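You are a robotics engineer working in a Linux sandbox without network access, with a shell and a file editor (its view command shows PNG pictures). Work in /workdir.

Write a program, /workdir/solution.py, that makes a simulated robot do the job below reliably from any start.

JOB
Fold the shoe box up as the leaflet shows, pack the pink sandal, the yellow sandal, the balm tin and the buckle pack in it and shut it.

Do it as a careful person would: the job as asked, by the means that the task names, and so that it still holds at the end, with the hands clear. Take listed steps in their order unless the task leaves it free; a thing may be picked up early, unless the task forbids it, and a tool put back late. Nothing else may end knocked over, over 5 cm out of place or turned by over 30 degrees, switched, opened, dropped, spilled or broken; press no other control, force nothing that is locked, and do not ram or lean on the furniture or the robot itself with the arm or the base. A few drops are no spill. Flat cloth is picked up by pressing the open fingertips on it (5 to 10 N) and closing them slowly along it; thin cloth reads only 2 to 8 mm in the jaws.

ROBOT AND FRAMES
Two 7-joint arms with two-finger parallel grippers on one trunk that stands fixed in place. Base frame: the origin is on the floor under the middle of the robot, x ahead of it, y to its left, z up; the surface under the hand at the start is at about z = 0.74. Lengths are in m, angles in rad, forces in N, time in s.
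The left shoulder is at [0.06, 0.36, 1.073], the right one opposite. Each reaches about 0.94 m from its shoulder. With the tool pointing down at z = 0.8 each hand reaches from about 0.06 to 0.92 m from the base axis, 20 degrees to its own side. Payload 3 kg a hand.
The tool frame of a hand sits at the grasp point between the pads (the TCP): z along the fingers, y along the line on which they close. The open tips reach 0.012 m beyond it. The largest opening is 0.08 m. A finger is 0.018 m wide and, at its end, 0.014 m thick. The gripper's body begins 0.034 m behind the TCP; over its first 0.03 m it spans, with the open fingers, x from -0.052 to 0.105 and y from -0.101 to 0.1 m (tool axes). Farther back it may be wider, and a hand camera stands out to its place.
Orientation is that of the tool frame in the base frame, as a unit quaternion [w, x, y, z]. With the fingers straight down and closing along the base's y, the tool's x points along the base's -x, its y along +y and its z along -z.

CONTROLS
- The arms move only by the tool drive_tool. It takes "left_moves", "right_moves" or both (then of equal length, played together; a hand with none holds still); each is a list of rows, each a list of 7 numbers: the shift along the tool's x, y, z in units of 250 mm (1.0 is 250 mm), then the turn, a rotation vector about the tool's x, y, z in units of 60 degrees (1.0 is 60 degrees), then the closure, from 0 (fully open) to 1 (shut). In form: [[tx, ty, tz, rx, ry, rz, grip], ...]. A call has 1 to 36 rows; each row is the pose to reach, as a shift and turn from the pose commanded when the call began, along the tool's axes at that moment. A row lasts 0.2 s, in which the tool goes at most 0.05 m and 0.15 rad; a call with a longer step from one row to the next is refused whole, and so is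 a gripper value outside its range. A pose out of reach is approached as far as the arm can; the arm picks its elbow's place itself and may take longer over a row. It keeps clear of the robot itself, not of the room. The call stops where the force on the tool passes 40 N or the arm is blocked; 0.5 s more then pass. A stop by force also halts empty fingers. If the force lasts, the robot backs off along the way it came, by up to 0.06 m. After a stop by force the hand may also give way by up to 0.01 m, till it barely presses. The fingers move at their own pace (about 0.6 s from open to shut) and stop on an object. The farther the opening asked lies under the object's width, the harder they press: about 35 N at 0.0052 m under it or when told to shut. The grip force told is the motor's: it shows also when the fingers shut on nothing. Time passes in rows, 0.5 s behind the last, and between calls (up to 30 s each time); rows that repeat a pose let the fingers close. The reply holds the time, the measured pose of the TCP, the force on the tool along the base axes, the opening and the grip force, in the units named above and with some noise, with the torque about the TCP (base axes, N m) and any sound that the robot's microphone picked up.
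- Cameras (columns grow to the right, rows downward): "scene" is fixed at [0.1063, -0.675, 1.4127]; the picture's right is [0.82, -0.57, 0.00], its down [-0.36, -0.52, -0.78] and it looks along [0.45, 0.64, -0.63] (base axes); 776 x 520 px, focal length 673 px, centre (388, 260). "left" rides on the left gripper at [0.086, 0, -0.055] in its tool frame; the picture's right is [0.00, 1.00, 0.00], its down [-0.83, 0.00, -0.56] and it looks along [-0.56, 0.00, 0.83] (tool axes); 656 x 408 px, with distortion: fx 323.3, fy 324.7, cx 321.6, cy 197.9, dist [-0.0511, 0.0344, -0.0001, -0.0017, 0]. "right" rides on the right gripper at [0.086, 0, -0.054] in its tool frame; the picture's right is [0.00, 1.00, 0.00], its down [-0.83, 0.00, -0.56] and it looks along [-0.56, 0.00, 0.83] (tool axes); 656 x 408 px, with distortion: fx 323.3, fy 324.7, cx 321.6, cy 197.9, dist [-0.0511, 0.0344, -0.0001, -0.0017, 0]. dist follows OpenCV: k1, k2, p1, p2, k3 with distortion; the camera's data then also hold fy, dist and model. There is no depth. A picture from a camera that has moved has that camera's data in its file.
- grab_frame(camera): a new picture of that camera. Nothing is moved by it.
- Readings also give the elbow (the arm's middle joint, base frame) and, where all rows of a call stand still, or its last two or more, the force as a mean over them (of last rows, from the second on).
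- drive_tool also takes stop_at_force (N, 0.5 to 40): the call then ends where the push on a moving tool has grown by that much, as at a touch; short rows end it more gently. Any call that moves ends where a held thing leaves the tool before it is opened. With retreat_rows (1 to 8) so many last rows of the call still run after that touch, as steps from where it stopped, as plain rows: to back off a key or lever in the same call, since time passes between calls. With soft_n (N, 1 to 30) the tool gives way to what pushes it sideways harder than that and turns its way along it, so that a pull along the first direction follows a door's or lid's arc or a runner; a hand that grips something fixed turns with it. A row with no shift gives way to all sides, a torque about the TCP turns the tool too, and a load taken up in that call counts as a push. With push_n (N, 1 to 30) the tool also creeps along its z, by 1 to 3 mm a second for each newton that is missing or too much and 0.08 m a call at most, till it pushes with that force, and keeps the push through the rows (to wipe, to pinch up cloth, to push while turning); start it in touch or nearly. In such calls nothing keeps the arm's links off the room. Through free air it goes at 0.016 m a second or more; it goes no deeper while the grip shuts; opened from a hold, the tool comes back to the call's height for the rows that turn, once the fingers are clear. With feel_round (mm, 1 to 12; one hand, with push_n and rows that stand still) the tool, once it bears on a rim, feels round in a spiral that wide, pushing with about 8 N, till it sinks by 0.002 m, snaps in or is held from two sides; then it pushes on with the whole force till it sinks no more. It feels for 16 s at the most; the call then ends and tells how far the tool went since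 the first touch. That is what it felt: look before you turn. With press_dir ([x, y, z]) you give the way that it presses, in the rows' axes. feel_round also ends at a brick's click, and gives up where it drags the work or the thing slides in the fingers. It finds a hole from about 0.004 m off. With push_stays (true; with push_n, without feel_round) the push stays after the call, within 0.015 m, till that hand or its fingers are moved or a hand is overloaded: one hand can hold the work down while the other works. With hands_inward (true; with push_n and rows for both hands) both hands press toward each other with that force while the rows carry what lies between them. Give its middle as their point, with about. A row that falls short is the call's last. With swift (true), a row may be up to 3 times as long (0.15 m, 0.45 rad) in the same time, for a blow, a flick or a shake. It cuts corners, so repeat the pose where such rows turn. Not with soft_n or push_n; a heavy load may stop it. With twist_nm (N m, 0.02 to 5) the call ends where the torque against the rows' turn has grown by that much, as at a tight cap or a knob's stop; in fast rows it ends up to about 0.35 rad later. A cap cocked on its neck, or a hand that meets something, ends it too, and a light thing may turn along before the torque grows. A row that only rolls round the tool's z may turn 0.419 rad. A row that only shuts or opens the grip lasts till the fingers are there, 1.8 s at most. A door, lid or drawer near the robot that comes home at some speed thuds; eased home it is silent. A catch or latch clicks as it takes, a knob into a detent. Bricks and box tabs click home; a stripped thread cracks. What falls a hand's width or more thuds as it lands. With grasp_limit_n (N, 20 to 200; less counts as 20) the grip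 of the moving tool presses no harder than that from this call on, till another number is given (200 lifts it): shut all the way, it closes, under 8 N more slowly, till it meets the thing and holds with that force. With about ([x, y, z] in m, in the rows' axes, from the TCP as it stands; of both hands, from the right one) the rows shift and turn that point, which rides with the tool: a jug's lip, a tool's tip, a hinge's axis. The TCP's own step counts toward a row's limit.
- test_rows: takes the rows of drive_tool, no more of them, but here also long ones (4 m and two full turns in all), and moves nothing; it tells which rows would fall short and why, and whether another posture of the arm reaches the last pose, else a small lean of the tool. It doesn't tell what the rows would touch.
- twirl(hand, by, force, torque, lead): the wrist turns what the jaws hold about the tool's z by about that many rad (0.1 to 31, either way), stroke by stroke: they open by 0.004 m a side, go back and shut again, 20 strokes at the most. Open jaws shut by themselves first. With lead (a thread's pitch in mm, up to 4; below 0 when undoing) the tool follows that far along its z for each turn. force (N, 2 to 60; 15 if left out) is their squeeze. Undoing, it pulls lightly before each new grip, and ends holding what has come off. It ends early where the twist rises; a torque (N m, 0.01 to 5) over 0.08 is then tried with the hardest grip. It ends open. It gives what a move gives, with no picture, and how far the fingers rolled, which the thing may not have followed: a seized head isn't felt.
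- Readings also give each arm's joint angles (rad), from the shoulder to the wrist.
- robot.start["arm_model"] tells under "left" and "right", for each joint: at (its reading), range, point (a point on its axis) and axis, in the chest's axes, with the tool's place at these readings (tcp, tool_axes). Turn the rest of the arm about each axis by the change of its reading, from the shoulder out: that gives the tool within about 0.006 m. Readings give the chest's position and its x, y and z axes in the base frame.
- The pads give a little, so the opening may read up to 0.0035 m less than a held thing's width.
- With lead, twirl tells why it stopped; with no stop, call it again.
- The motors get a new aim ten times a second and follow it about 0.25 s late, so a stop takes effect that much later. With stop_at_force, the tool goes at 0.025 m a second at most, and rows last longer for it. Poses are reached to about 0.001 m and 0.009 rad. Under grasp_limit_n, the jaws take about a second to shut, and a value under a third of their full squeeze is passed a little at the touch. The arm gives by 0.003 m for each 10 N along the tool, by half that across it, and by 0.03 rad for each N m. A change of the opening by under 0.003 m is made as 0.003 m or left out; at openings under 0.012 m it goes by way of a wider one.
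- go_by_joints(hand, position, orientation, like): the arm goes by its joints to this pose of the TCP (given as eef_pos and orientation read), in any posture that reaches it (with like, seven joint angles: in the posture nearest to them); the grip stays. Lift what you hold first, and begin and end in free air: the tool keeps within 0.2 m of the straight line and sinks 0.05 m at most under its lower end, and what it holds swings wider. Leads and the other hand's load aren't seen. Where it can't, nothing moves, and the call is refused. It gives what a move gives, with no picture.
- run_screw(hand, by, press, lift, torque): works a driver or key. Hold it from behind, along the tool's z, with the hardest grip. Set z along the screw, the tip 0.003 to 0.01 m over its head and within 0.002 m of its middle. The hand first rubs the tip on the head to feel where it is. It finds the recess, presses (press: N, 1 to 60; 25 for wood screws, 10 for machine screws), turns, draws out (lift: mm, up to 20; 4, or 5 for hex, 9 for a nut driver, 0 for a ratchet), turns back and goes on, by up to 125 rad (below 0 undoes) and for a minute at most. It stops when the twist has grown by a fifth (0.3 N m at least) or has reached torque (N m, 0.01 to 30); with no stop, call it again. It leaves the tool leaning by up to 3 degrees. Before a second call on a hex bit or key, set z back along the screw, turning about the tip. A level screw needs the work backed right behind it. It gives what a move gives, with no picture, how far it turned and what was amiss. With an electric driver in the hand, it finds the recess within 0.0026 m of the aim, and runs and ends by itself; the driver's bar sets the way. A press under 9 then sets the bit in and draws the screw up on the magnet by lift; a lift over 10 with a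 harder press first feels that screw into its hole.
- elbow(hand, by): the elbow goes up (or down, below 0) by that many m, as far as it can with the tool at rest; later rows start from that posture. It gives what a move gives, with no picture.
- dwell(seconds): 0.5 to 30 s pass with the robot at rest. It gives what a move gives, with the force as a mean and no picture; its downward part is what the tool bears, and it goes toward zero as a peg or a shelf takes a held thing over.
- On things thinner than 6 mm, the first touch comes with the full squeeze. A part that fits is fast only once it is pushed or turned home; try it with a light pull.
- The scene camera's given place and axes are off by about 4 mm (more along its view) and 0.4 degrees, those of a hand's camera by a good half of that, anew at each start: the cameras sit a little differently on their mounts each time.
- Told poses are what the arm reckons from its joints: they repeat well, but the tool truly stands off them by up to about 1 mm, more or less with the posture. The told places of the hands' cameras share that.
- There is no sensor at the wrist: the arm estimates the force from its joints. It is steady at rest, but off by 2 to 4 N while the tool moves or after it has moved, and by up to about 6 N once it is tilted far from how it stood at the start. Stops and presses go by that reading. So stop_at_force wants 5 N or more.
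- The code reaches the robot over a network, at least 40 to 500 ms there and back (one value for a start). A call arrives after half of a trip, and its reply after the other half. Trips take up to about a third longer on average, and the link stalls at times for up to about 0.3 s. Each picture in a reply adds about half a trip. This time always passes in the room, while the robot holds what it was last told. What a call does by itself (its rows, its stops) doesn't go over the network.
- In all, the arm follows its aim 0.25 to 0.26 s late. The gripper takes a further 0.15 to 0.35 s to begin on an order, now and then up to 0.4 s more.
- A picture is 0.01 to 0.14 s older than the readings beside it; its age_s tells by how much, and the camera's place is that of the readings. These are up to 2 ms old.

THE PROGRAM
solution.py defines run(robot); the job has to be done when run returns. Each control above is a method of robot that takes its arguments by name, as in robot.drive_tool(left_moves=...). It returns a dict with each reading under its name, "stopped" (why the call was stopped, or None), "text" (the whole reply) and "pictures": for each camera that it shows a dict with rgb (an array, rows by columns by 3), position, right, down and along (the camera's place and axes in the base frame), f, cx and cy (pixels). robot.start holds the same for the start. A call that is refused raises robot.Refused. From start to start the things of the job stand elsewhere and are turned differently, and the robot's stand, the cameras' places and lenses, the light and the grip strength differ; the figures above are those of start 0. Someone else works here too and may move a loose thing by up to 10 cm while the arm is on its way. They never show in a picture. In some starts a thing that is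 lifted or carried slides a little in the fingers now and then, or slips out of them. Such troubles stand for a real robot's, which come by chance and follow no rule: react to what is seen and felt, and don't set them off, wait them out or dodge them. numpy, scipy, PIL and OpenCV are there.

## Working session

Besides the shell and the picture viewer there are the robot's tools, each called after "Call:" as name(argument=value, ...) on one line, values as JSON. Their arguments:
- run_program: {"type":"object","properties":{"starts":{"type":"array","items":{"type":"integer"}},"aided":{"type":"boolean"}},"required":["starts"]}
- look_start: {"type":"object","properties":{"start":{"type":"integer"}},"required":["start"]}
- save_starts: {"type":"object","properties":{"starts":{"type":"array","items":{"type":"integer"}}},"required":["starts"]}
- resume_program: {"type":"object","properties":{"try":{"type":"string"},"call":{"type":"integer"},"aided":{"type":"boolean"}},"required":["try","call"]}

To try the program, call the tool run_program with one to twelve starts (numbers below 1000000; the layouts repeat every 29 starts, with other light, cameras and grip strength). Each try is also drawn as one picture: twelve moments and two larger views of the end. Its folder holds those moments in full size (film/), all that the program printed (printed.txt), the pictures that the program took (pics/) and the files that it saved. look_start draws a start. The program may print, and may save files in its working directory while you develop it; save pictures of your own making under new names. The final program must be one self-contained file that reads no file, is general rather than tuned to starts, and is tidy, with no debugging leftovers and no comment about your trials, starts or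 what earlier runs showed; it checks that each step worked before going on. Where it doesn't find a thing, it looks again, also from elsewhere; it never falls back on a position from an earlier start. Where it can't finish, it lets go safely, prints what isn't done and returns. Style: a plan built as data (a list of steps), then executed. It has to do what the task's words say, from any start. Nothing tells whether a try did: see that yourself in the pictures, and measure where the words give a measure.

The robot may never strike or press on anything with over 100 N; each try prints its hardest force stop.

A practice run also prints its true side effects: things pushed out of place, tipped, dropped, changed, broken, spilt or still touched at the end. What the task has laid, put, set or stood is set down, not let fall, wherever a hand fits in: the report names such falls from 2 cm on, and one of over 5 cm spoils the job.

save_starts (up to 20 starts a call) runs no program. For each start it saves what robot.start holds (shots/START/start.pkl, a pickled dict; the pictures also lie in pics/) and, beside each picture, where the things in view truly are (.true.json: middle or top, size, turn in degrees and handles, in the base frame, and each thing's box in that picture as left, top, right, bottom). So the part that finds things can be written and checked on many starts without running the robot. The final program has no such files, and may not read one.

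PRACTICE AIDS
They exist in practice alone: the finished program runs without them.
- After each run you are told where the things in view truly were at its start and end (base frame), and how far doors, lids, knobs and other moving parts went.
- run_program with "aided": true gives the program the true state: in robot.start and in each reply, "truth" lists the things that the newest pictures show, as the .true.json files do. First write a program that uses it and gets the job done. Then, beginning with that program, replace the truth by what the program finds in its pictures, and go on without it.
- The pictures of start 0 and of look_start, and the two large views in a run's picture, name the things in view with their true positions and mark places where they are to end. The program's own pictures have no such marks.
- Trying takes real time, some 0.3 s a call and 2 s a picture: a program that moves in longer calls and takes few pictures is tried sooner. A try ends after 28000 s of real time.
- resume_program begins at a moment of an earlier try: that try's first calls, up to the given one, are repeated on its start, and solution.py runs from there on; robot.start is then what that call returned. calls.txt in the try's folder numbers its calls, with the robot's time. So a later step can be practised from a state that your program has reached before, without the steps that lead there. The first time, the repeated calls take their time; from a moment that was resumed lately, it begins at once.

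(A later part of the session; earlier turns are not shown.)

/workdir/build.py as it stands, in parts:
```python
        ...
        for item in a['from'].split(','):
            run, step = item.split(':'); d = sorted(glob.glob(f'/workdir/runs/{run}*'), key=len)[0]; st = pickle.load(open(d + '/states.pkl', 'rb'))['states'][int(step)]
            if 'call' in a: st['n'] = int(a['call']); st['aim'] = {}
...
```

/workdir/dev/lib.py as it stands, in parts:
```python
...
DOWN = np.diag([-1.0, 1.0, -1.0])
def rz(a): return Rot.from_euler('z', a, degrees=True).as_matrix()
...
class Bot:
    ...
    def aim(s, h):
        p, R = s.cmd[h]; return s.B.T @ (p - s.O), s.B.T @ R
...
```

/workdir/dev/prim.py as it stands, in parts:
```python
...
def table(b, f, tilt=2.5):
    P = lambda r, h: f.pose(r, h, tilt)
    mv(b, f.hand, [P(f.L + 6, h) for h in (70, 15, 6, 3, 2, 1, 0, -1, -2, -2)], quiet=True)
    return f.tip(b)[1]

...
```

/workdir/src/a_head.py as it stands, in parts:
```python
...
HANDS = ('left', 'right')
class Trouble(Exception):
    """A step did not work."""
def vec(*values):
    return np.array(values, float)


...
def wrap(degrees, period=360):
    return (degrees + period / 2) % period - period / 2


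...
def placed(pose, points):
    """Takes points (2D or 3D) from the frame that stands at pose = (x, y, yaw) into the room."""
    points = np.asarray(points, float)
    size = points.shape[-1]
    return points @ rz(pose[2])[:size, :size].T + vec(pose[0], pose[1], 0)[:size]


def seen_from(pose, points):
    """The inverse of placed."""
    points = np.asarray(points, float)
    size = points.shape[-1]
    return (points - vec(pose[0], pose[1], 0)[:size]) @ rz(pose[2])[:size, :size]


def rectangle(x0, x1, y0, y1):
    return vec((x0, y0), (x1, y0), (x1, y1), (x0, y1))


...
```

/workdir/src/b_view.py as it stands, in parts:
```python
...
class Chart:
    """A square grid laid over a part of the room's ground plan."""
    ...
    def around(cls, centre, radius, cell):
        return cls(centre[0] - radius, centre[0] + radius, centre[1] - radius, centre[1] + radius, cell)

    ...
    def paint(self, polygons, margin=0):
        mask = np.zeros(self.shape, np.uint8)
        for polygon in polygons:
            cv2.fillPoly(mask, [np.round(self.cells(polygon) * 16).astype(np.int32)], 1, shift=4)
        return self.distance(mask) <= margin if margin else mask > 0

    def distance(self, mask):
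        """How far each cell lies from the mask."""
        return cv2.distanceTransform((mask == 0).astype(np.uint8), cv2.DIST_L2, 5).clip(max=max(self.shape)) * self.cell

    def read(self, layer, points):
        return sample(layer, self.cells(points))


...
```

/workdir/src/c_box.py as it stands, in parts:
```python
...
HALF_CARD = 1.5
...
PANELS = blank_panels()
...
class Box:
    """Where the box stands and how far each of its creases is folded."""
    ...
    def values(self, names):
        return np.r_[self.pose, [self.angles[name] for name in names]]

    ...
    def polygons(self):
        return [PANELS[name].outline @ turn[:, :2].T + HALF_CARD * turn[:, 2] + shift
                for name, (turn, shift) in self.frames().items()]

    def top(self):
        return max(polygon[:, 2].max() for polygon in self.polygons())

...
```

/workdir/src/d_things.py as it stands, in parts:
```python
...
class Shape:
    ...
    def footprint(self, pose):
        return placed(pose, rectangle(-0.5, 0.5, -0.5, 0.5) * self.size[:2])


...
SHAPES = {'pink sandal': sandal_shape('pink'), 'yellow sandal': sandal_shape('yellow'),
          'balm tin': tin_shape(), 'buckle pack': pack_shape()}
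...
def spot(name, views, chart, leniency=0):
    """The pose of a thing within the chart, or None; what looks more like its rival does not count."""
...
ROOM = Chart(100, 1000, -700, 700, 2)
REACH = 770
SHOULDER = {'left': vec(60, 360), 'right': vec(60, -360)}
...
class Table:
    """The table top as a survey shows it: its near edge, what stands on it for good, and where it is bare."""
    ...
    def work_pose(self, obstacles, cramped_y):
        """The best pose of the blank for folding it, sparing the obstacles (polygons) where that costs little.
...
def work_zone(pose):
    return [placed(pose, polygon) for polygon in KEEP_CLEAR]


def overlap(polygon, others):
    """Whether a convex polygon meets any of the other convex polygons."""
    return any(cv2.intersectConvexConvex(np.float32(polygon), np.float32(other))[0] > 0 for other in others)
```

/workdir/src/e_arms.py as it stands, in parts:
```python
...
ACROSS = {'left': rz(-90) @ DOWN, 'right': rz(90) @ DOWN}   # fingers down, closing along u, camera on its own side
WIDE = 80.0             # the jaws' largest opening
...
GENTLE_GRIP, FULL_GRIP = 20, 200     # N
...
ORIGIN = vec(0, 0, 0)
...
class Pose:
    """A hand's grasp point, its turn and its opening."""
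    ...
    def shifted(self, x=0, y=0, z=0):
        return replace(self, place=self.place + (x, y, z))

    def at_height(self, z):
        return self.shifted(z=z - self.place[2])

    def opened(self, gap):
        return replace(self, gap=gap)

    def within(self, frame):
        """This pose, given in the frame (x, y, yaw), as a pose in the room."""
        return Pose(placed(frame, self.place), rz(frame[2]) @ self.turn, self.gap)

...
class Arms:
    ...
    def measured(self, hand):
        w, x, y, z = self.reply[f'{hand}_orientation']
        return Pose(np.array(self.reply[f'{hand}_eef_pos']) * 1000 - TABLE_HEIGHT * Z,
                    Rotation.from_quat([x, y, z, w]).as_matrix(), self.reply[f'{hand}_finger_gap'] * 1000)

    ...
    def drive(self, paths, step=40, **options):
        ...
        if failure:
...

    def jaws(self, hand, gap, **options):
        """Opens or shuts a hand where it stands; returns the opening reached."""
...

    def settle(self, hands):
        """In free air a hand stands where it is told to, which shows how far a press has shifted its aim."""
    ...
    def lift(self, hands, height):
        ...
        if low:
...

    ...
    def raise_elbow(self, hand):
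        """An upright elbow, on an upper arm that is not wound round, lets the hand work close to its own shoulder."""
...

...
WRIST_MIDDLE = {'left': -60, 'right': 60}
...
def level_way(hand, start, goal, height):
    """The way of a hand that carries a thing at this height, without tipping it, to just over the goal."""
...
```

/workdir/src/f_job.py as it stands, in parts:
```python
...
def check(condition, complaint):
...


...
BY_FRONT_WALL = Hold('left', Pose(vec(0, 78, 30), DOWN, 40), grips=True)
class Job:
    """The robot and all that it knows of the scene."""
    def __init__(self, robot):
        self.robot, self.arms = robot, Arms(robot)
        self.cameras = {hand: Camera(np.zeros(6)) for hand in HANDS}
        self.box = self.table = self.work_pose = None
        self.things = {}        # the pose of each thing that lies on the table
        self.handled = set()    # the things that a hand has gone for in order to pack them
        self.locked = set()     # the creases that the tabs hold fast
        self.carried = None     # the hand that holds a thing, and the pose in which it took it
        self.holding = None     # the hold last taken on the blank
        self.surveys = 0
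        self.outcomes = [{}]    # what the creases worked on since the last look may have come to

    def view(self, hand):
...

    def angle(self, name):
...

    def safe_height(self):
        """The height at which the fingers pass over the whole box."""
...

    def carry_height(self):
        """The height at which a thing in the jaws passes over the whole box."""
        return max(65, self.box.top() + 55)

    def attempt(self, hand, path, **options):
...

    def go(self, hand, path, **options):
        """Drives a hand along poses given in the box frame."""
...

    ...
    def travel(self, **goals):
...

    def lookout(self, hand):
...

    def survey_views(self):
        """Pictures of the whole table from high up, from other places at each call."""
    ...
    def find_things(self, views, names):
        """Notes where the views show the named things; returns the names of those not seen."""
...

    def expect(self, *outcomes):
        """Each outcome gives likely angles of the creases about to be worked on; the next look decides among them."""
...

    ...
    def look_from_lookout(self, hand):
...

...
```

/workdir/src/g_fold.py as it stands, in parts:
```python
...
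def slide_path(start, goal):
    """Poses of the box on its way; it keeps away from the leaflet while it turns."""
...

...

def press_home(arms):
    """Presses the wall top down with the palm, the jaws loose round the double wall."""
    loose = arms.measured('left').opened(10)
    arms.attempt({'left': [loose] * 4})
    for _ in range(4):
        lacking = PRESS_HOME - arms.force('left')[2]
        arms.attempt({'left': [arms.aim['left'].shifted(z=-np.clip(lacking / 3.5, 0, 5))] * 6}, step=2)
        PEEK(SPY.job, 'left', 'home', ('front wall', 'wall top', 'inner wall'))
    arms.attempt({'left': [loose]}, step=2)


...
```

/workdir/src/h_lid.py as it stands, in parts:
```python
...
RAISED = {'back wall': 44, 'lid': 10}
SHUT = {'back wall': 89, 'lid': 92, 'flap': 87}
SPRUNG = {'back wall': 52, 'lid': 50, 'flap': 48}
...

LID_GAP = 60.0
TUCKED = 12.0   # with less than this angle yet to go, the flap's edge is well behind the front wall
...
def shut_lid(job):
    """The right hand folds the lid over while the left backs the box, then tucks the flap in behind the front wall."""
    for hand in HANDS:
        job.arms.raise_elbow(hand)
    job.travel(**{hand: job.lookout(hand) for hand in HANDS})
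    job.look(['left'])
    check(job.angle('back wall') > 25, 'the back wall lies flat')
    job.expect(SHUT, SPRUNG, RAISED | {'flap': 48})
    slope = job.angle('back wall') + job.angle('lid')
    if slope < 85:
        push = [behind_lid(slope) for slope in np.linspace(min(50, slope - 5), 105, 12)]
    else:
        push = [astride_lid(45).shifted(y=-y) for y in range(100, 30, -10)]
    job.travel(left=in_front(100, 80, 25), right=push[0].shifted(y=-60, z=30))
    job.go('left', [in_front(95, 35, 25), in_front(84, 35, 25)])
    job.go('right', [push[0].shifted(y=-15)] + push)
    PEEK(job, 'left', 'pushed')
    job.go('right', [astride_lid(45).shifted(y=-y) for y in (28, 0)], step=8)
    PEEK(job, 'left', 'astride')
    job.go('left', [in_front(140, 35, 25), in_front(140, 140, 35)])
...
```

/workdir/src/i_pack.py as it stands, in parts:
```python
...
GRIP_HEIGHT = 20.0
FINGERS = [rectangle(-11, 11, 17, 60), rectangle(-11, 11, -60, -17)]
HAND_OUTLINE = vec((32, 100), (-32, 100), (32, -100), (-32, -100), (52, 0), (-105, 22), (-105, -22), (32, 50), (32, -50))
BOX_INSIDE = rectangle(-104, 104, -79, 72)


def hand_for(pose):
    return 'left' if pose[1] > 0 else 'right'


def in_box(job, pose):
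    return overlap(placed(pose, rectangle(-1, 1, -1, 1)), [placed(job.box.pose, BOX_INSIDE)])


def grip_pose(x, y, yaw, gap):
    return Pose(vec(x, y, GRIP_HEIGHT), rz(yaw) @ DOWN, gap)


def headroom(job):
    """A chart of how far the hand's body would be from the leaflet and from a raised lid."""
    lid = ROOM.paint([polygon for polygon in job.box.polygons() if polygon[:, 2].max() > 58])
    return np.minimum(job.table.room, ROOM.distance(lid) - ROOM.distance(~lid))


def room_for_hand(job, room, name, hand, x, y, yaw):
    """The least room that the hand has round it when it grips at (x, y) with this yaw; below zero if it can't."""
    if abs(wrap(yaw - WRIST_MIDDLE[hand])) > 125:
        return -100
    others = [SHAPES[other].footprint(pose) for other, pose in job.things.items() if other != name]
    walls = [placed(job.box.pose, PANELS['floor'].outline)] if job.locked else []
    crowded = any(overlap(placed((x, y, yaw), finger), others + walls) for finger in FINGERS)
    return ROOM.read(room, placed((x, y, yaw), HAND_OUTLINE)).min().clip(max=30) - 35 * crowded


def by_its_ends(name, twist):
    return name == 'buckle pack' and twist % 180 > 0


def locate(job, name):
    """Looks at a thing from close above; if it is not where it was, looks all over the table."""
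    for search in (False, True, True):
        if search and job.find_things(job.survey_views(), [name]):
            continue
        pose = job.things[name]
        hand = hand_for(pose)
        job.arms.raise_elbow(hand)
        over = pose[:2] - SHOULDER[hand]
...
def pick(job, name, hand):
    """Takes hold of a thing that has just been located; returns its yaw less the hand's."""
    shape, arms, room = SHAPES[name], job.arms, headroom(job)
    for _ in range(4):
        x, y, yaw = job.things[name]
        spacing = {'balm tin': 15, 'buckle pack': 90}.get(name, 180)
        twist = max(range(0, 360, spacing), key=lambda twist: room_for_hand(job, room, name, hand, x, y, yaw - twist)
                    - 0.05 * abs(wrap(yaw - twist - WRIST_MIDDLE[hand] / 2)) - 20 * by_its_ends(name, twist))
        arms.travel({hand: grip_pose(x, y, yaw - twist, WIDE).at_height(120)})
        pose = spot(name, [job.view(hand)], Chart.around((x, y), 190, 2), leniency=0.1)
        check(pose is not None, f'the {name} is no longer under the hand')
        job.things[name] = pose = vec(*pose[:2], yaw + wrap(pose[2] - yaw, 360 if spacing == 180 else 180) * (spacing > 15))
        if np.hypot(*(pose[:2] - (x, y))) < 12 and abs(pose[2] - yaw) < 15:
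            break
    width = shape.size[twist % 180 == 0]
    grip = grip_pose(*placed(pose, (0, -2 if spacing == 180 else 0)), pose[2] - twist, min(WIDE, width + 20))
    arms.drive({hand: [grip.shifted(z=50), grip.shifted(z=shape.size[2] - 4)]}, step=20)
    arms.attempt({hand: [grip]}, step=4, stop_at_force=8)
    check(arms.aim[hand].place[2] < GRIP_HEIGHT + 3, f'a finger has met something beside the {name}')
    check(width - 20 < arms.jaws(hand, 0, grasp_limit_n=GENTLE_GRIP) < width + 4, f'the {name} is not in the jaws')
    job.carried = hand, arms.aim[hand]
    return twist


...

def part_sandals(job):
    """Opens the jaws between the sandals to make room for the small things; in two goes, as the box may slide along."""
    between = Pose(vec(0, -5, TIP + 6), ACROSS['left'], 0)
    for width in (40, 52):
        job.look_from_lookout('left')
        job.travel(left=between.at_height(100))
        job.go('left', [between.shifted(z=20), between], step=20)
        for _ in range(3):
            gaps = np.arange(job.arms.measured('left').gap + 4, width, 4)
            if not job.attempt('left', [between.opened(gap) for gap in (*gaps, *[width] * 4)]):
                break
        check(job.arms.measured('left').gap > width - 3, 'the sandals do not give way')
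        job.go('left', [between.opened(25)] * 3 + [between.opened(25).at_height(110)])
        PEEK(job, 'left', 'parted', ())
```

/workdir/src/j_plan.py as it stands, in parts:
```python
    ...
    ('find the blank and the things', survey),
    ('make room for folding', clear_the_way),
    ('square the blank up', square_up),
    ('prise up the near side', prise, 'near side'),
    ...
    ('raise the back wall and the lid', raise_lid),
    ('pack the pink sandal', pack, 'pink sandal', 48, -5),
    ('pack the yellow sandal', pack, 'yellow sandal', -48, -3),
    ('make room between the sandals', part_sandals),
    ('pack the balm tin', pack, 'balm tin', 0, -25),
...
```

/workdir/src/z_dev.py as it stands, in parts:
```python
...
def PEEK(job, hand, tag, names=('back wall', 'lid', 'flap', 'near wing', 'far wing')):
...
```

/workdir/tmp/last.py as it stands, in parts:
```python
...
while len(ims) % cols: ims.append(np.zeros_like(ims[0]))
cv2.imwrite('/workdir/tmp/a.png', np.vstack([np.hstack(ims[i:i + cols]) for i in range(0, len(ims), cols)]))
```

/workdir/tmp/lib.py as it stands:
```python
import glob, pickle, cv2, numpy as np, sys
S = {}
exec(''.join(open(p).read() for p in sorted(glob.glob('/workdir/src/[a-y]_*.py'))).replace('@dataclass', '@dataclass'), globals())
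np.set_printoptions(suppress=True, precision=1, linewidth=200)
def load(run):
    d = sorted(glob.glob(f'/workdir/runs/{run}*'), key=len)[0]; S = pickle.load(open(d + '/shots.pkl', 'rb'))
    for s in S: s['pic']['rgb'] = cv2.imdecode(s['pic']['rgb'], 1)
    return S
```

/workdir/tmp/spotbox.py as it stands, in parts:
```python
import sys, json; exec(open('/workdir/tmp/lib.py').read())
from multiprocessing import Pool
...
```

```bash
cd /workdir && for s in 59 63 26 57; do echo $s; grep -E "home|click|^13 @|left the tool" runs/097_start$s/notes.txt | sed 's/RF\[[^]]*\]//' | cut -c1-170 | head -16; done
```

```text
59
12 @234 501s roll the inner wall in till its tabs click
   ! 260 lock_tabs:1328 stopped in row 2 (left hand): the held thing left the tool; the commanded pose is now the measured one
   ! 267 lock_tabs:1332 heard: click, click
   271 peek42 home  at [ 0.3 79.8 18.8] F[-2.9  1.5  9.7] g9.2 box [0.5 1.1] tilt 0 fw=89.8 wt=82.9 iw=97.7
   273 peek43 home  at [ 0.3 79.7 18.8] F[-6.8  2.5 23.4] g9.2 box [0.5 1.1] tilt 0 fw=90.0 wt=82.9 iw=97.7
   275 peek44 home  at [ 0.3 79.7 18.7] F[-9.2  3.4 28.5] g9.2 box [0.5 1.1] tilt 0 fw=90.0 wt=82.9 iw=97.7
   277 peek45 home  at [ 0.4 79.7 18.7] F[-10.1   3.9  31.4] g9.2 box [0.5 1.1] tilt 0 fw=90.0 wt=82.9 iw=97.7
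13 @281 588s make room for the right arm
63
12 @220 564s roll the inner wall in till its tabs click
   ! 246 lock_tabs:1328 stopped in row 2 (left hand): the held thing left the tool; the commanded pose is now the measured one
   257 peek39 home  at [-0.1 80.  20.9] F[-3.5  4.5 12. ] g9.2 box [-2.4  2.4] tilt 0 fw=89.9 wt=71.5 iw=108.6
   259 peek40 home  at [ 0.  80.1 20.1] F[-5.3  7.3 22.9] g9.2 box [-2.4  2.4] tilt 0 fw=90.0 wt=76.6 iw=103.8
   ! 260 press_home:1319 heard: click, click
   261 peek41 home  at [ 0.1 80.1 19.5] F[-7.1  8.4 29.2] g9.2 box [-2.4  2.4] tilt 0 fw=90.0 wt=80.2 iw=100.3
   263 peek42 home  at [ 0.2 80.  19.5] F[-7.4  8.4 29.7] g9.2 box [-2.4  2.4] tilt 0 fw=90.1 wt=80.3 iw=100.2
13 @267 667s make room for the right arm
26
12 @221 468s roll the inner wall in till its tabs click
   262 peek39 home  at [ 2.8 78.4 20.8] F[-4.1  5.8  7.7] g10.1 box [0.6 0.2] tilt 0 fw=90.3 wt=65.5 iw=113.0
   264 peek40 home  at [ 2.9 78.4 20.4] F[-5.5  6.4 17.7] g10.5 box [0.6 0.2] tilt 0 fw=90.1 wt=69.1 iw=109.4
   266 peek41 home  at [ 3.1 78.4 20.4] F[-9.1  7.8 27.8] g10.5 box [0.6 0.2] tilt 0 fw=90.1 wt=69.2 iw=109.3
   268 peek42 home  at [ 3.3 78.3 20.4] F[-11.1   8.5  32.7] g10.5 box [0.6 0.2] tilt 0 fw=90.1 wt=69.2 iw=109.2
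   ! 269 press_home:1321 stopped in row 8 (left hand): the held thing left the tool; the commanded pose is now the measured one
   276 peek43 home  at [ 1.2 80.7 20.2] F[-3.4  2.9 11.8] g9.4 box [-1.4  1.2] tilt 0 fw=90.0 wt=71.9 iw=106.8
   ! 277 press_home:1319 heard: click, click
   278 peek44 home  at [ 1.4 79.8 19.3] F[-8.2  4.5 20.5] g10.7 box [-1.4  1.2] tilt 0 fw=90.5 wt=79.6 iw=99.4
   280 peek45 home  at [ 1.7 79.6 18.9] F[-10.4   5.5  26.9] g11.1 box [-1.4  1.2] tilt 0 fw=90.5 wt=82.8 iw=96.3
   282 peek46 home  at [ 1.9 79.6 18.7] F[-8.6  4.3 28.8] g11.1 box [-0.4  1.2] tilt 0 fw=90.5 wt=86.2 iw=92.9
13 @286 577s make room for the right arm
57
   ! 18 set_down:1619 stopped in row 5 (left hand): the held thing left the tool; the commanded pose is now the measured one
12 @244 515s roll the inner wall in till its tabs click
   ! 285 lock_tabs:1332 heard: click, click
   289 peek44 home  at [ 0.3 78.5 18.6] F[-2.7  0.1 11.9] g10.8 box [0.9 0.6] tilt 0 fw=89.6 wt=80.3 iw=98.7
   291 peek45 home  at [ 0.2 78.5 17.8] F[-5.1  1.2 20.2] g11.2 box [0.9 0.6] tilt 0 fw=89.7 wt=87.3 iw=91.9
   293 peek46 home  at [ 0.3 78.3 17.5] F[-9.7  1.5 29.6] g11.4 box [0.9 0.6] tilt 0 fw=89.8 wt=89.7 iw=89.5
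   295 peek47 home  at [ 0.3 78.3 17.5] F[-9.8  1.3 29.5] g11.4 box [0.9 0.6] tilt 0 fw=89.8 wt=89.7 iw=89.5
13 @299 613s make room for the right arm
   ! 492 set_down:1619 stopped in row 8 (right hand): the held thing left the tool; the commanded pose is now the measured one
```

```bash
cd /workdir && cp -r src tmp/src_098 && python3 - <<'E'
s = open('src/i_pack.py').read()
head, rest = s.split("def hand_for(pose):")
head = head.replace("BOX_INSIDE = rectangle(-104, 104, -79, 72)\n", """BOX_INSIDE = rectangle(-104, 104, -79, 72)
WALLS = [rectangle(-108, 108, 72, 83), rectangle(-108, -104, -80, 80), rectangle(104, 108, -80, 80)]
PARKING_Y = 190     # from here on to the left, the raised lid is well away
# For packing, a sandal is held so that its toe comes to the front, and the pack by its narrow side.
PACKING_TWISTS = {'pink sandal': [180], 'yellow sandal': [180], 'balm tin': range(0, 360, 15), 'buckle pack': [0, 180]}
""")
new = '''def hand_for(pose):
    """The left hand, which does the packing, takes all that it reaches with ease."""
    within_reach = pose[1] > -170 and np.linalg.norm(pose[:2] - SHOULDER['left']) < REACH
    return 'left' if within_reach or pose[1] > 0 else 'right'


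def in_box(job, pose):
    return bool(job.locked) and overlap(placed(pose, rectangle(-1, 1, -1, 1)), [placed(job.box.pose, BOX_INSIDE)])


def grip_pose(x, y, yaw, gap):
    return Pose(vec(x, y, GRIP_HEIGHT), rz(yaw) @ DOWN, gap)


def footprints_beside(job, name):
    return [SHAPES[other].footprint(pose) for other, pose in job.things.items() if other != name]


def headroom(job):
    """A chart of how far the hand's body would be from the leaflet and from a raised lid."""
    lid = ROOM.paint([polygon for polygon in job.box.polygons() if polygon[:, 2].max() > 58])
    return np.minimum(job.table.room, ROOM.distance(lid) - ROOM.distance(~lid))


def room_for_hand(job, room, name, hand, x, y, yaw):
    """The least room that the hand has round it when it grips at (x, y) with this yaw; below zero if it can't."""
    if abs(wrap(yaw - WRIST_MIDDLE[hand])) > 125:
        return -100
    obstacles = footprints_beside(job, name) + [placed(job.box.pose, wall) for wall in WALLS if job.locked]
    crowded = any(overlap(placed((x, y, yaw), finger), obstacles) for finger in FINGERS)
    return ROOM.read(room, placed((x, y, yaw), HAND_OUTLINE)).min().clip(max=30) - 35 * crowded


def grip_merit(job, room, name, hand, twist):
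    """How good it is to take a thing with the hand turned back from it by this twist; in the box the jaws close along u."""
    x, y, yaw = job.things[name]
    if in_box(job, (x, y, yaw)):
        return -abs(wrap(yaw - twist - job.box.pose[2] + 90))
    return (room_for_hand(job, room, name, hand, x, y, yaw - twist) + 20 * (twist in PACKING_TWISTS[name])
            - 0.05 * abs(wrap(yaw - twist - WRIST_MIDDLE[hand] / 2)))


def make_way(job, hand, pose):
    """Takes the other hand aside if it is near the place that this hand is going to."""
    other, = set(HANDS) - {hand}
    if np.linalg.norm(job.arms.aim[other].place[:2] - pose[:2]) < 400:
        job.arms.travel({other: Pose(vec(500, 1.25 * SHOULDER[other][1], 300), DOWN)}, 300)


def locate(job, name):
    """Looks at a thing from close above; if it is not where it was, looks all over the table.  Returns the hand for it."""
    for search in (False, True, True):
        if search and job.find_things(job.survey_views(), [name]):
            continue
        pose = job.things[name]
        hand = hand_for(pose)
        make_way(job, hand, pose)
        job.arms.raise_elbow(hand)
        over = pose[:2] - SHOULDER[hand]
        over = SHOULDER[hand] + over * min(1, (REACH - 60) / np.linalg.norm(over))
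        job.arms.travel({hand: Pose(vec(min(over[0], job.table.leaflet_x - 20), over[1], 200), DOWN)}, job.safe_height())
        pose = spot(name, [job.view(hand)], Chart.around(pose, 190, 2), leniency=0.15 * in_box(job, pose))
        if pose is not None:
            job.things[name] = pose
            return hand
    raise Trouble(f'the {name} is not found')


def pick(job, name, hand):
    """Takes hold of a thing that has just been located; returns the twist: its yaw less the hand's."""
    shape, arms, room = SHAPES[name], job.arms, headroom(job)
    spacing = {'balm tin': 15, 'buckle pack': 90}.get(name, 180)
    for _ in range(4):
        x, y, yaw = job.things[name]
        twist = max(range(0, 360, spacing), key=lambda twist: grip_merit(job, room, name, hand, twist))
        arms.travel({hand: grip_pose(x, y, yaw - twist, WIDE).at_height(120)})
        pose = spot(name, [job.view(hand)], Chart.around((x, y), 190, 2), leniency=0.1 + 0.1 * in_box(job, (x, y, yaw)))
        check(pose is not None, f'the {name} is no longer under the hand')
        job.things[name] = pose = vec(*pose[:2], yaw + wrap(pose[2] - yaw, 2 * spacing) * (spacing > 15))
        if np.hypot(*(pose[:2] - (x, y))) < 12 and abs(pose[2] - yaw) < 15:
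            break
    width = shape.size[twist % 180 == 0]
    opening = min(WIDE, width + (7 if in_box(job, pose) else 20))
    grip = grip_pose(*placed(pose, (0, -2 if spacing == 180 else 0)), pose[2] - twist, opening)
    arms.drive({hand: [grip.shifted(z=60), grip.shifted(z=45 if job.locked else 35)]}, step=20)
    arms.attempt({hand: [grip]}, step=4, stop_at_force=8)
    check(arms.aim[hand].place[2] < GRIP_HEIGHT + 3, f'a finger has met something beside the {name}')
    check(width - 20 < arms.jaws(hand, 0, grasp_limit_n=GENTLE_GRIP) < width + 4, f'the {name} is not in the jaws')
    job.carried = hand, arms.aim[hand]
    return twist


def set_down(job, name, hand, goal):
    """Carries the thing level to over the goal, lowers it till it stands and lets go."""
    arms = job.arms

    def carry(path, **options):
        failure = arms.attempt({hand: path}, **options)
        if 'left the tool' in (failure or '') or arms.measured(hand).gap < 12:
            job.carried = None
            raise Trouble(f'the {name} has slipped out of the jaws')
        return failure

    failure = carry(level_way(hand, arms.aim[hand], goal, job.carry_height()), step=25)
    check(not failure, failure)
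    carry([arms.aim[hand].at_height(goal.place[2] - 1.5)], step=4, stop_at_force=7)
    check(arms.aim[hand].place[2] < goal.place[2] + 12, f'the {name} has met something on its way down')
    job.carried = None
    arms.jaws(hand, max(arms.measured(hand).gap, SHAPES[name].size[1]) + 5.5)
    arms.drive({hand: [arms.aim[hand].at_height(110)]}, grasp_limit_n=FULL_GRIP)
    arms.settle([hand])


def swept_zone(job):
    """The parts of the table that the box and the hands pass over in sliding and folding."""
    outline = cv2.convexHull(np.float32(np.vstack([panel.outline for panel in PANELS.values()]) * 1.04))[:, 0]
    way = slide_path(job.box.pose, job.work_pose)
    return work_zone(job.work_pose) + [placed(pose, polygon) for pose in way for polygon in (outline, rectangle(-40, 40, -395, 255))]


def meeting_place(job, twist):
    """A pose on the blank, beside its floor, where the right hand can leave a thing for the left."""
    places = placed(job.box.pose, [(u, v) for u in (-70, 0, 70) for v in (-135, 135)])
    return vec(*min(places, key=lambda place: np.linalg.norm(place - (500, 0))), twist or 90)


def parking_place(job, name, twist):
    """The nearest pose of a thing that is out of the way and leaves room for the left hand, now and when it comes back."""
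    shape, pose, room = SHAPES[name], job.things[name], headroom(job)
    free = np.minimum.reduce([job.table.inland - 22, ROOM.distance(ROOM.paint(swept_zone(job))) - 12,
                              ROOM.distance(ROOM.paint(footprints_beside(job, name))) - 20])
    rim = np.vstack([np.linspace(a, b, 5) for a, b in zip(shape.footprint(ORIGIN), np.roll(shape.footprint(ORIGIN), 1, 0))])
    places = [(x, y) for x in range(260, 800, 12) for y in range(PARKING_Y + 10, 560, 12)
              if 260 < np.linalg.norm((x, y) - SHOULDER['left']) < REACH - 40]
    goals = sorted((vec(*place, yaw + twist) for place in places for yaw in (30, 0, -45, -90, -135)),
                   key=lambda goal: np.hypot(*(goal - pose)[:2]) + 0.3 * abs(wrap(goal[2] - pose[2])))
    spares = [ROOM.read(free, placed(goal, rim)).min() for goal in goals]

    def can_grip(goal, twist):
        return room_for_hand(job, room, name, 'left', *goal[:2], goal[2] - twist) > 10

    for wanted in (24, 12, 0):
        for goal, spare in zip(goals, spares):
            if spare > wanted and can_grip(goal, twist) and any(can_grip(goal, later) for later in PACKING_TWISTS[name]):
                return goal
    raise Trouble(f'there is no free place for the {name}')


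def set_aside(job, name, hand, twist):
    """The right hand passes the thing in its jaws on to the left; the left hand parks it."""
    goal = parking_place(job, name, twist) if hand == 'left' else meeting_place(job, twist)
    make_way(job, hand, goal)
    set_down(job, name, hand, grip_pose(*goal[:2], goal[2] - twist, 0))
    job.things[name] = goal


def is_parked(job, name):
    return job.things[name][1] > PARKING_Y - 30 and not overlap(SHAPES[name].footprint(job.things[name]), swept_zone(job))


def clear_the_way(job):
    """Gathers the things in front of the blank, out of the way of the folding; none then has to pass over the raised lid."""
    for name in sorted(job.things, key=lambda name: -job.things[name][1]):
        if not is_parked(job, name):
            hand = locate(job, name)
            for _ in range(3):
                if not is_parked(job, name):
                    set_aside(job, name, hand, pick(job, name, hand))
                    hand = locate(job, name)
            check(is_parked(job, name), f'the {name} is still in the way')


def take_for_packing(job, name):
    """Picks a thing up as it has to be held for packing; if the hand can't get at it so, lays it better first."""
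    for _ in range(3):
        check(locate(job, name) == 'left', f"the {name} is out of the left hand's reach")
        twist = pick(job, name, 'left')
        if twist in PACKING_TWISTS[name]:
            return
        set_aside(job, name, 'left', twist)
    raise Trouble(f'the {name} cannot be taken the right way round')


def lies_at(job, name, u, v):
    """Looks into the box: does the thing lie along it at (u, v)?  The demands get looser from attempt to attempt."""
    job.travel(right=job.lookout('right'))
    job.travel(left=Pose(vec(-25, 0, job.safe_height()), DOWN))
    pose = spot(name, [job.view('left')], Chart.around(job.box.pose, 190, 2), leniency=0.2)
    if pose is None or not in_box(job, pose):
        return False
    job.things[name] = pose
    askew = wrap(pose[2] - job.box.pose[2] - 90, 180) * (SHAPES[name].turns > 1)
    errors = np.abs([*(seen_from(job.box.pose, pose[:2]) - (u, v)), askew])
    return all(errors < vec(9, 6, 8) + 4 * job.attempts[name])


def pack(job, name, u, v):
    """Puts a thing in the box at (u, v), from the table or from wherever a slip has left it."""
    job.attempts[name] += 1
    if job.attempts[name] == 1 or not lies_at(job, name, u, v):
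        job.look_from_lookout('left')
        take_for_packing(job, name)
        set_down(job, name, 'left', Pose(vec(u, v, GRIP_HEIGHT + 2 * HALF_CARD), ACROSS['left'], 0).within(job.box.pose))
        check(lies_at(job, name, u, v), f'the {name} is not seen at its place in the box')
    PEEK(job, 'left', 'over ' + name, ())
    del job.things[name]


def part_sandals(job):'''
s = head + new + rest.split("def part_sandals(job):")[1]
open('src/i_pack.py', 'w').write(s)

def sub(f, a, b):
    t = open(f).read(); assert t.count(a) == 1, (f, a, t.count(a)); open(f, 'w').write(t.replace(a, b))
sub('src/f_job.py', "        self.handled = set()    # the things that a hand has gone for in order to pack them\n", "        self.attempts = dict.fromkeys(SHAPES, 0)    # how often packing each thing has been begun\n")
sub('src/f_job.py', '''        """The height at which a thing in the jaws passes over the whole box."""
        return max(65, self.box.top() + 55)''', '''        """The height at which a thing in the jaws passes over the other things and the box's walls."""
        return np.clip(self.box.top() + 55, 65, 105)''')
sub('src/h_lid.py', """    check(job.angle('back wall') > 25, 'the back wall lies flat')
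    job.expect(SHUT, SPRUNG, RAISED | {'flap': 48})
    slope = job.angle('back wall') + job.angle('lid')
""", """    slope = job.angle('back wall') + job.angle('lid')
    check(slope > 30, 'the lid lies flat')
    job.expect(SHUT, SPRUNG, RAISED | {'flap': 48})
""")
sub('src/g_fold.py', '''def press_home(arms):
    """Presses the wall top down with the palm, the jaws loose round the double wall."""
    loose = arms.measured('left').opened(10)''', '''def press_home(arms, gap):
    """Presses the wall top down with the palm, the jaws loose round the double wall."""
    loose = arms.measured('left').opened(gap)''')
sub('src/g_fold.py', "            press_home(arms)\n", "            press_home(arms, 10)\n")
sub('src/h_lid.py', '''LID_GAP = 60.0''', '''def reseat_front(job):
    """Holding the box by its double wall lifts the inner wall a little; the palm presses it down again."""
    over = BY_FRONT_WALL.pose
    job.travel(left=over.at_height(100))
    job.go('left', [over.at_height(z) for z in (40, 28, 24, 22, 21)], step=20)
    press_home(job.arms, 24)
    job.arms.lift(['left'], 110)


LID_GAP = 60.0''')
sub('src/j_plan.py', "    ('make room for folding', clear_the_way),\n", "    ('gather the things out of the way', clear_the_way),\n")
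sub('src/j_plan.py', """    ('pack the pink sandal', pack, 'pink sandal', 48, -5),
    ('pack the yellow sandal', pack, 'yellow sandal', -48, -3),
""", """    ('press the front wall down', reseat_front),
    ('pack the pink sandal', pack, 'pink sandal', 48, -5),
    ('pack the yellow sandal', pack, 'yellow sandal', -48, -5),
""")
E
./build.py && cat > tmp/park.py <<'E'
import sys, time; exec(open('/workdir/tmp/lib.py').read())
seen_layouts = set(); tiles = []
for d in sorted(glob.glob('/workdir/runs/0[89]*_start*'), reverse=True):
    n = int(d.split('start')[1]) % 29
    try: st = pickle.load(open(d + '/states.pkl', 'rb'))['states'][1]
    except Exception: continue
    if n in seen_layouts or 'inland' not in st['table']: continue
    seen_layouts.add(n)
    job = Job.__new__(Job); job.__dict__.update(st['rest']); job.box = Box(*st['box']); job.table = Table.__new__(Table); job.table.__dict__ = st['table']
    o = f'{n:2d} {d[-12:]} work {job.work_pose[0]:.0f}'; t0 = time.time(); room = headroom(job)
    for name in sorted(job.things, key=lambda name: -job.things[name][1]):
        spacing = {'balm tin': 15, 'buckle pack': 90}.get(name, 180)
        while not is_parked(job, name):
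            hand = hand_for(job.things[name]); twist = max(range(0, 360, spacing), key=lambda twist: grip_merit(job, room, name, hand, twist))
            try: job.things[name] = parking_place(job, name, twist) if hand == 'left' else meeting_place(job, twist)
            except Trouble as t: o += f' !!{t}'; break
            o += f' {name[:1] if "bu" not in name else "k"}{hand[0].upper()}{job.things[name][0]:.0f},{job.things[name][1]:.0f}'
    for name in SHAPES:
        spacing = {'balm tin': 15, 'buckle pack': 90}.get(name, 180); twist = max(range(0, 360, spacing), key=lambda twist: grip_merit(job, room, name, 'left', twist))
        r = room_for_hand(job, room, name, 'left', *job.things[name][:2], job.things[name][2] - twist)
        if r < 10 or twist not in PACKING_TWISTS[name]: o += f' [{name[:4]} t{twist} r{r:.0f}]'
    print(o, f'{time.time() - t0:.1f}s')
    im = np.zeros((*ROOM.shape, 3), np.uint8); im[job.table.inland > 0] = 110; im[ROOM.paint(swept_zone(job))] += 50; im[ROOM.paint(job.box.polygons())] = (120, 120, 0)
    for name, c in zip(SHAPES, ((200, 120, 255), (0, 255, 255), (255, 255, 255), (255, 100, 100))): im[ROOM.paint([SHAPES[name].footprint(job.things[name])])] = c
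    im = cv2.resize(im[250:].transpose(1, 0, 2)[::-1, ::-1].copy(), None, fx=0.5, fy=0.5, interpolation=cv2.INTER_AREA); cv2.putText(im, str(n), (3, 15), 0, 0.5, (0, 0, 255), 1); tiles.append(im)
while len(tiles) % 6: tiles.append(tiles[0] * 0)
cv2.imwrite('/workdir/tmp/a.png', np.vstack([np.hstack(tiles[i:i + 6]) for i in range(0, len(tiles), 6)]))
E
python3 tmp/park.py
```

```text
 2 099_start118 work 532 pL668,404 bL428,368 kR520,130 kL776,224 yR520,130 yL728,320 1.0s
 1 099_start117 work 490 pL632,344 kR499,96 kL380,344 yR499,96 yL764,356 0.7s
 0 099_start116 work 420 pL404,440 yR489,-82 yL692,392 kR489,-82 kL320,344 0.7s
28 099_start115 work 498 pL620,428 kR482,-56 kL740,272 yR482,-56 yL452,440 0.7s
27 099_start114 work 632 bL728,380 kR508,-52 kL596,416 yR508,-52 !!there is no free place for the yellow sandal 0.7s
26 099_start113 work 534 bL632,392 kR515,71 kL440,344 yR515,71 yL512,416 0.7s
25 099_start112 work 498 pL632,368 bL764,332 kR565,-111 kL380,356 yR565,-111 yL488,416 1.0s
17 099_start104 work 432 pL392,440 kR488,-12 kL752,272 yR488,-12 yL572,416 0.7s
 5 /097_start63 work 478 kR434,-62 kL740,224 yR434,-62 yL656,332 [pink t180 r-5] 0.5s
 4 /097_start62 work 632 pL776,356 bL524,356 yR572,-133 yL632,416 kR572,-133 kL752,440 0.9s
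22 /097_start51 work 632 kR603,-82 kL764,380 yR603,-82 yL500,392 0.4s
20 /097_start49 work 488 pL632,380 yR585,82 yL776,332 kR585,82 kL380,344 0.6s
 9 /097_start38 work 470 pL608,344 yR548,-99 yL728,356 kR548,-99 kL332,332 0.6s
24 /090_start53 work 440 kR527,36 kL692,272 yR527,36 yL572,476 0.4s
23 /090_start52 work 576 pL740,404 kR511,1 kL524,440 yR511,1 yL608,476 0.6s
10 /090_start39 work 584 bL644,428 kR467,8 kL464,356 yR467,8 yL740,428 [pink t0 r30] 0.8s
19 /089_start48 work 654 bL764,344 kR483,113 kL704,428 yR483,113 !!there is no free place for the yellow sandal 0.8s
18 /089_start47 work 480 pL428,428 kR485,-62 kL728,248 yR485,-62 yL788,344 0.8s
16 /089_start45 work 518 pL416,404 kR534,-38 kL668,344 yR534,-38 yL596,440 0.8s
14 /089_start43 work 532 pL668,404 kR446,-88 kL428,344 yR446,-88 yL764,308 0.8s
13 /089_start42 work 632 bL752,428 kR569,18 kL632,416 yR569,18 !!there is no free place for the yellow sandal 0.8s
11 /089_start40 work 436 kR527,-83 kL332,344 yR527,-83 yL368,440 [pink t0 r30] 0.5s
 8 /089_start37 work 438 bL332,356 kR527,-97 kL752,284 yR527,-97 yL788,404 0.8s
 7 /089_start36 work 634 kR586,-0 kL704,512 yR586,-0 !!there is no free place for the yellow sandal 0.5s
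 3 /089_start32 work 490 yR480,-51 yL692,404 kR480,-51 kL380,332 [pink t0 r30] 0.5s
 6 s/088_start6 work 530 kR517,-53 kL428,416 yR517,-53 yL776,452 0.5s
21 /088_start21 work 370 pL488,356 kR422,-104 kL716,272 yR422,-104 yL320,416 0.8s
15 /088_start15 work 472 yR501,9 yL500,452 kR501,9 kL668,392 0.5s
12 /088_start12 work 456 pL488,440 yR479,-83 yL656,344 kR479,-83 kL788,308 0.8s
```

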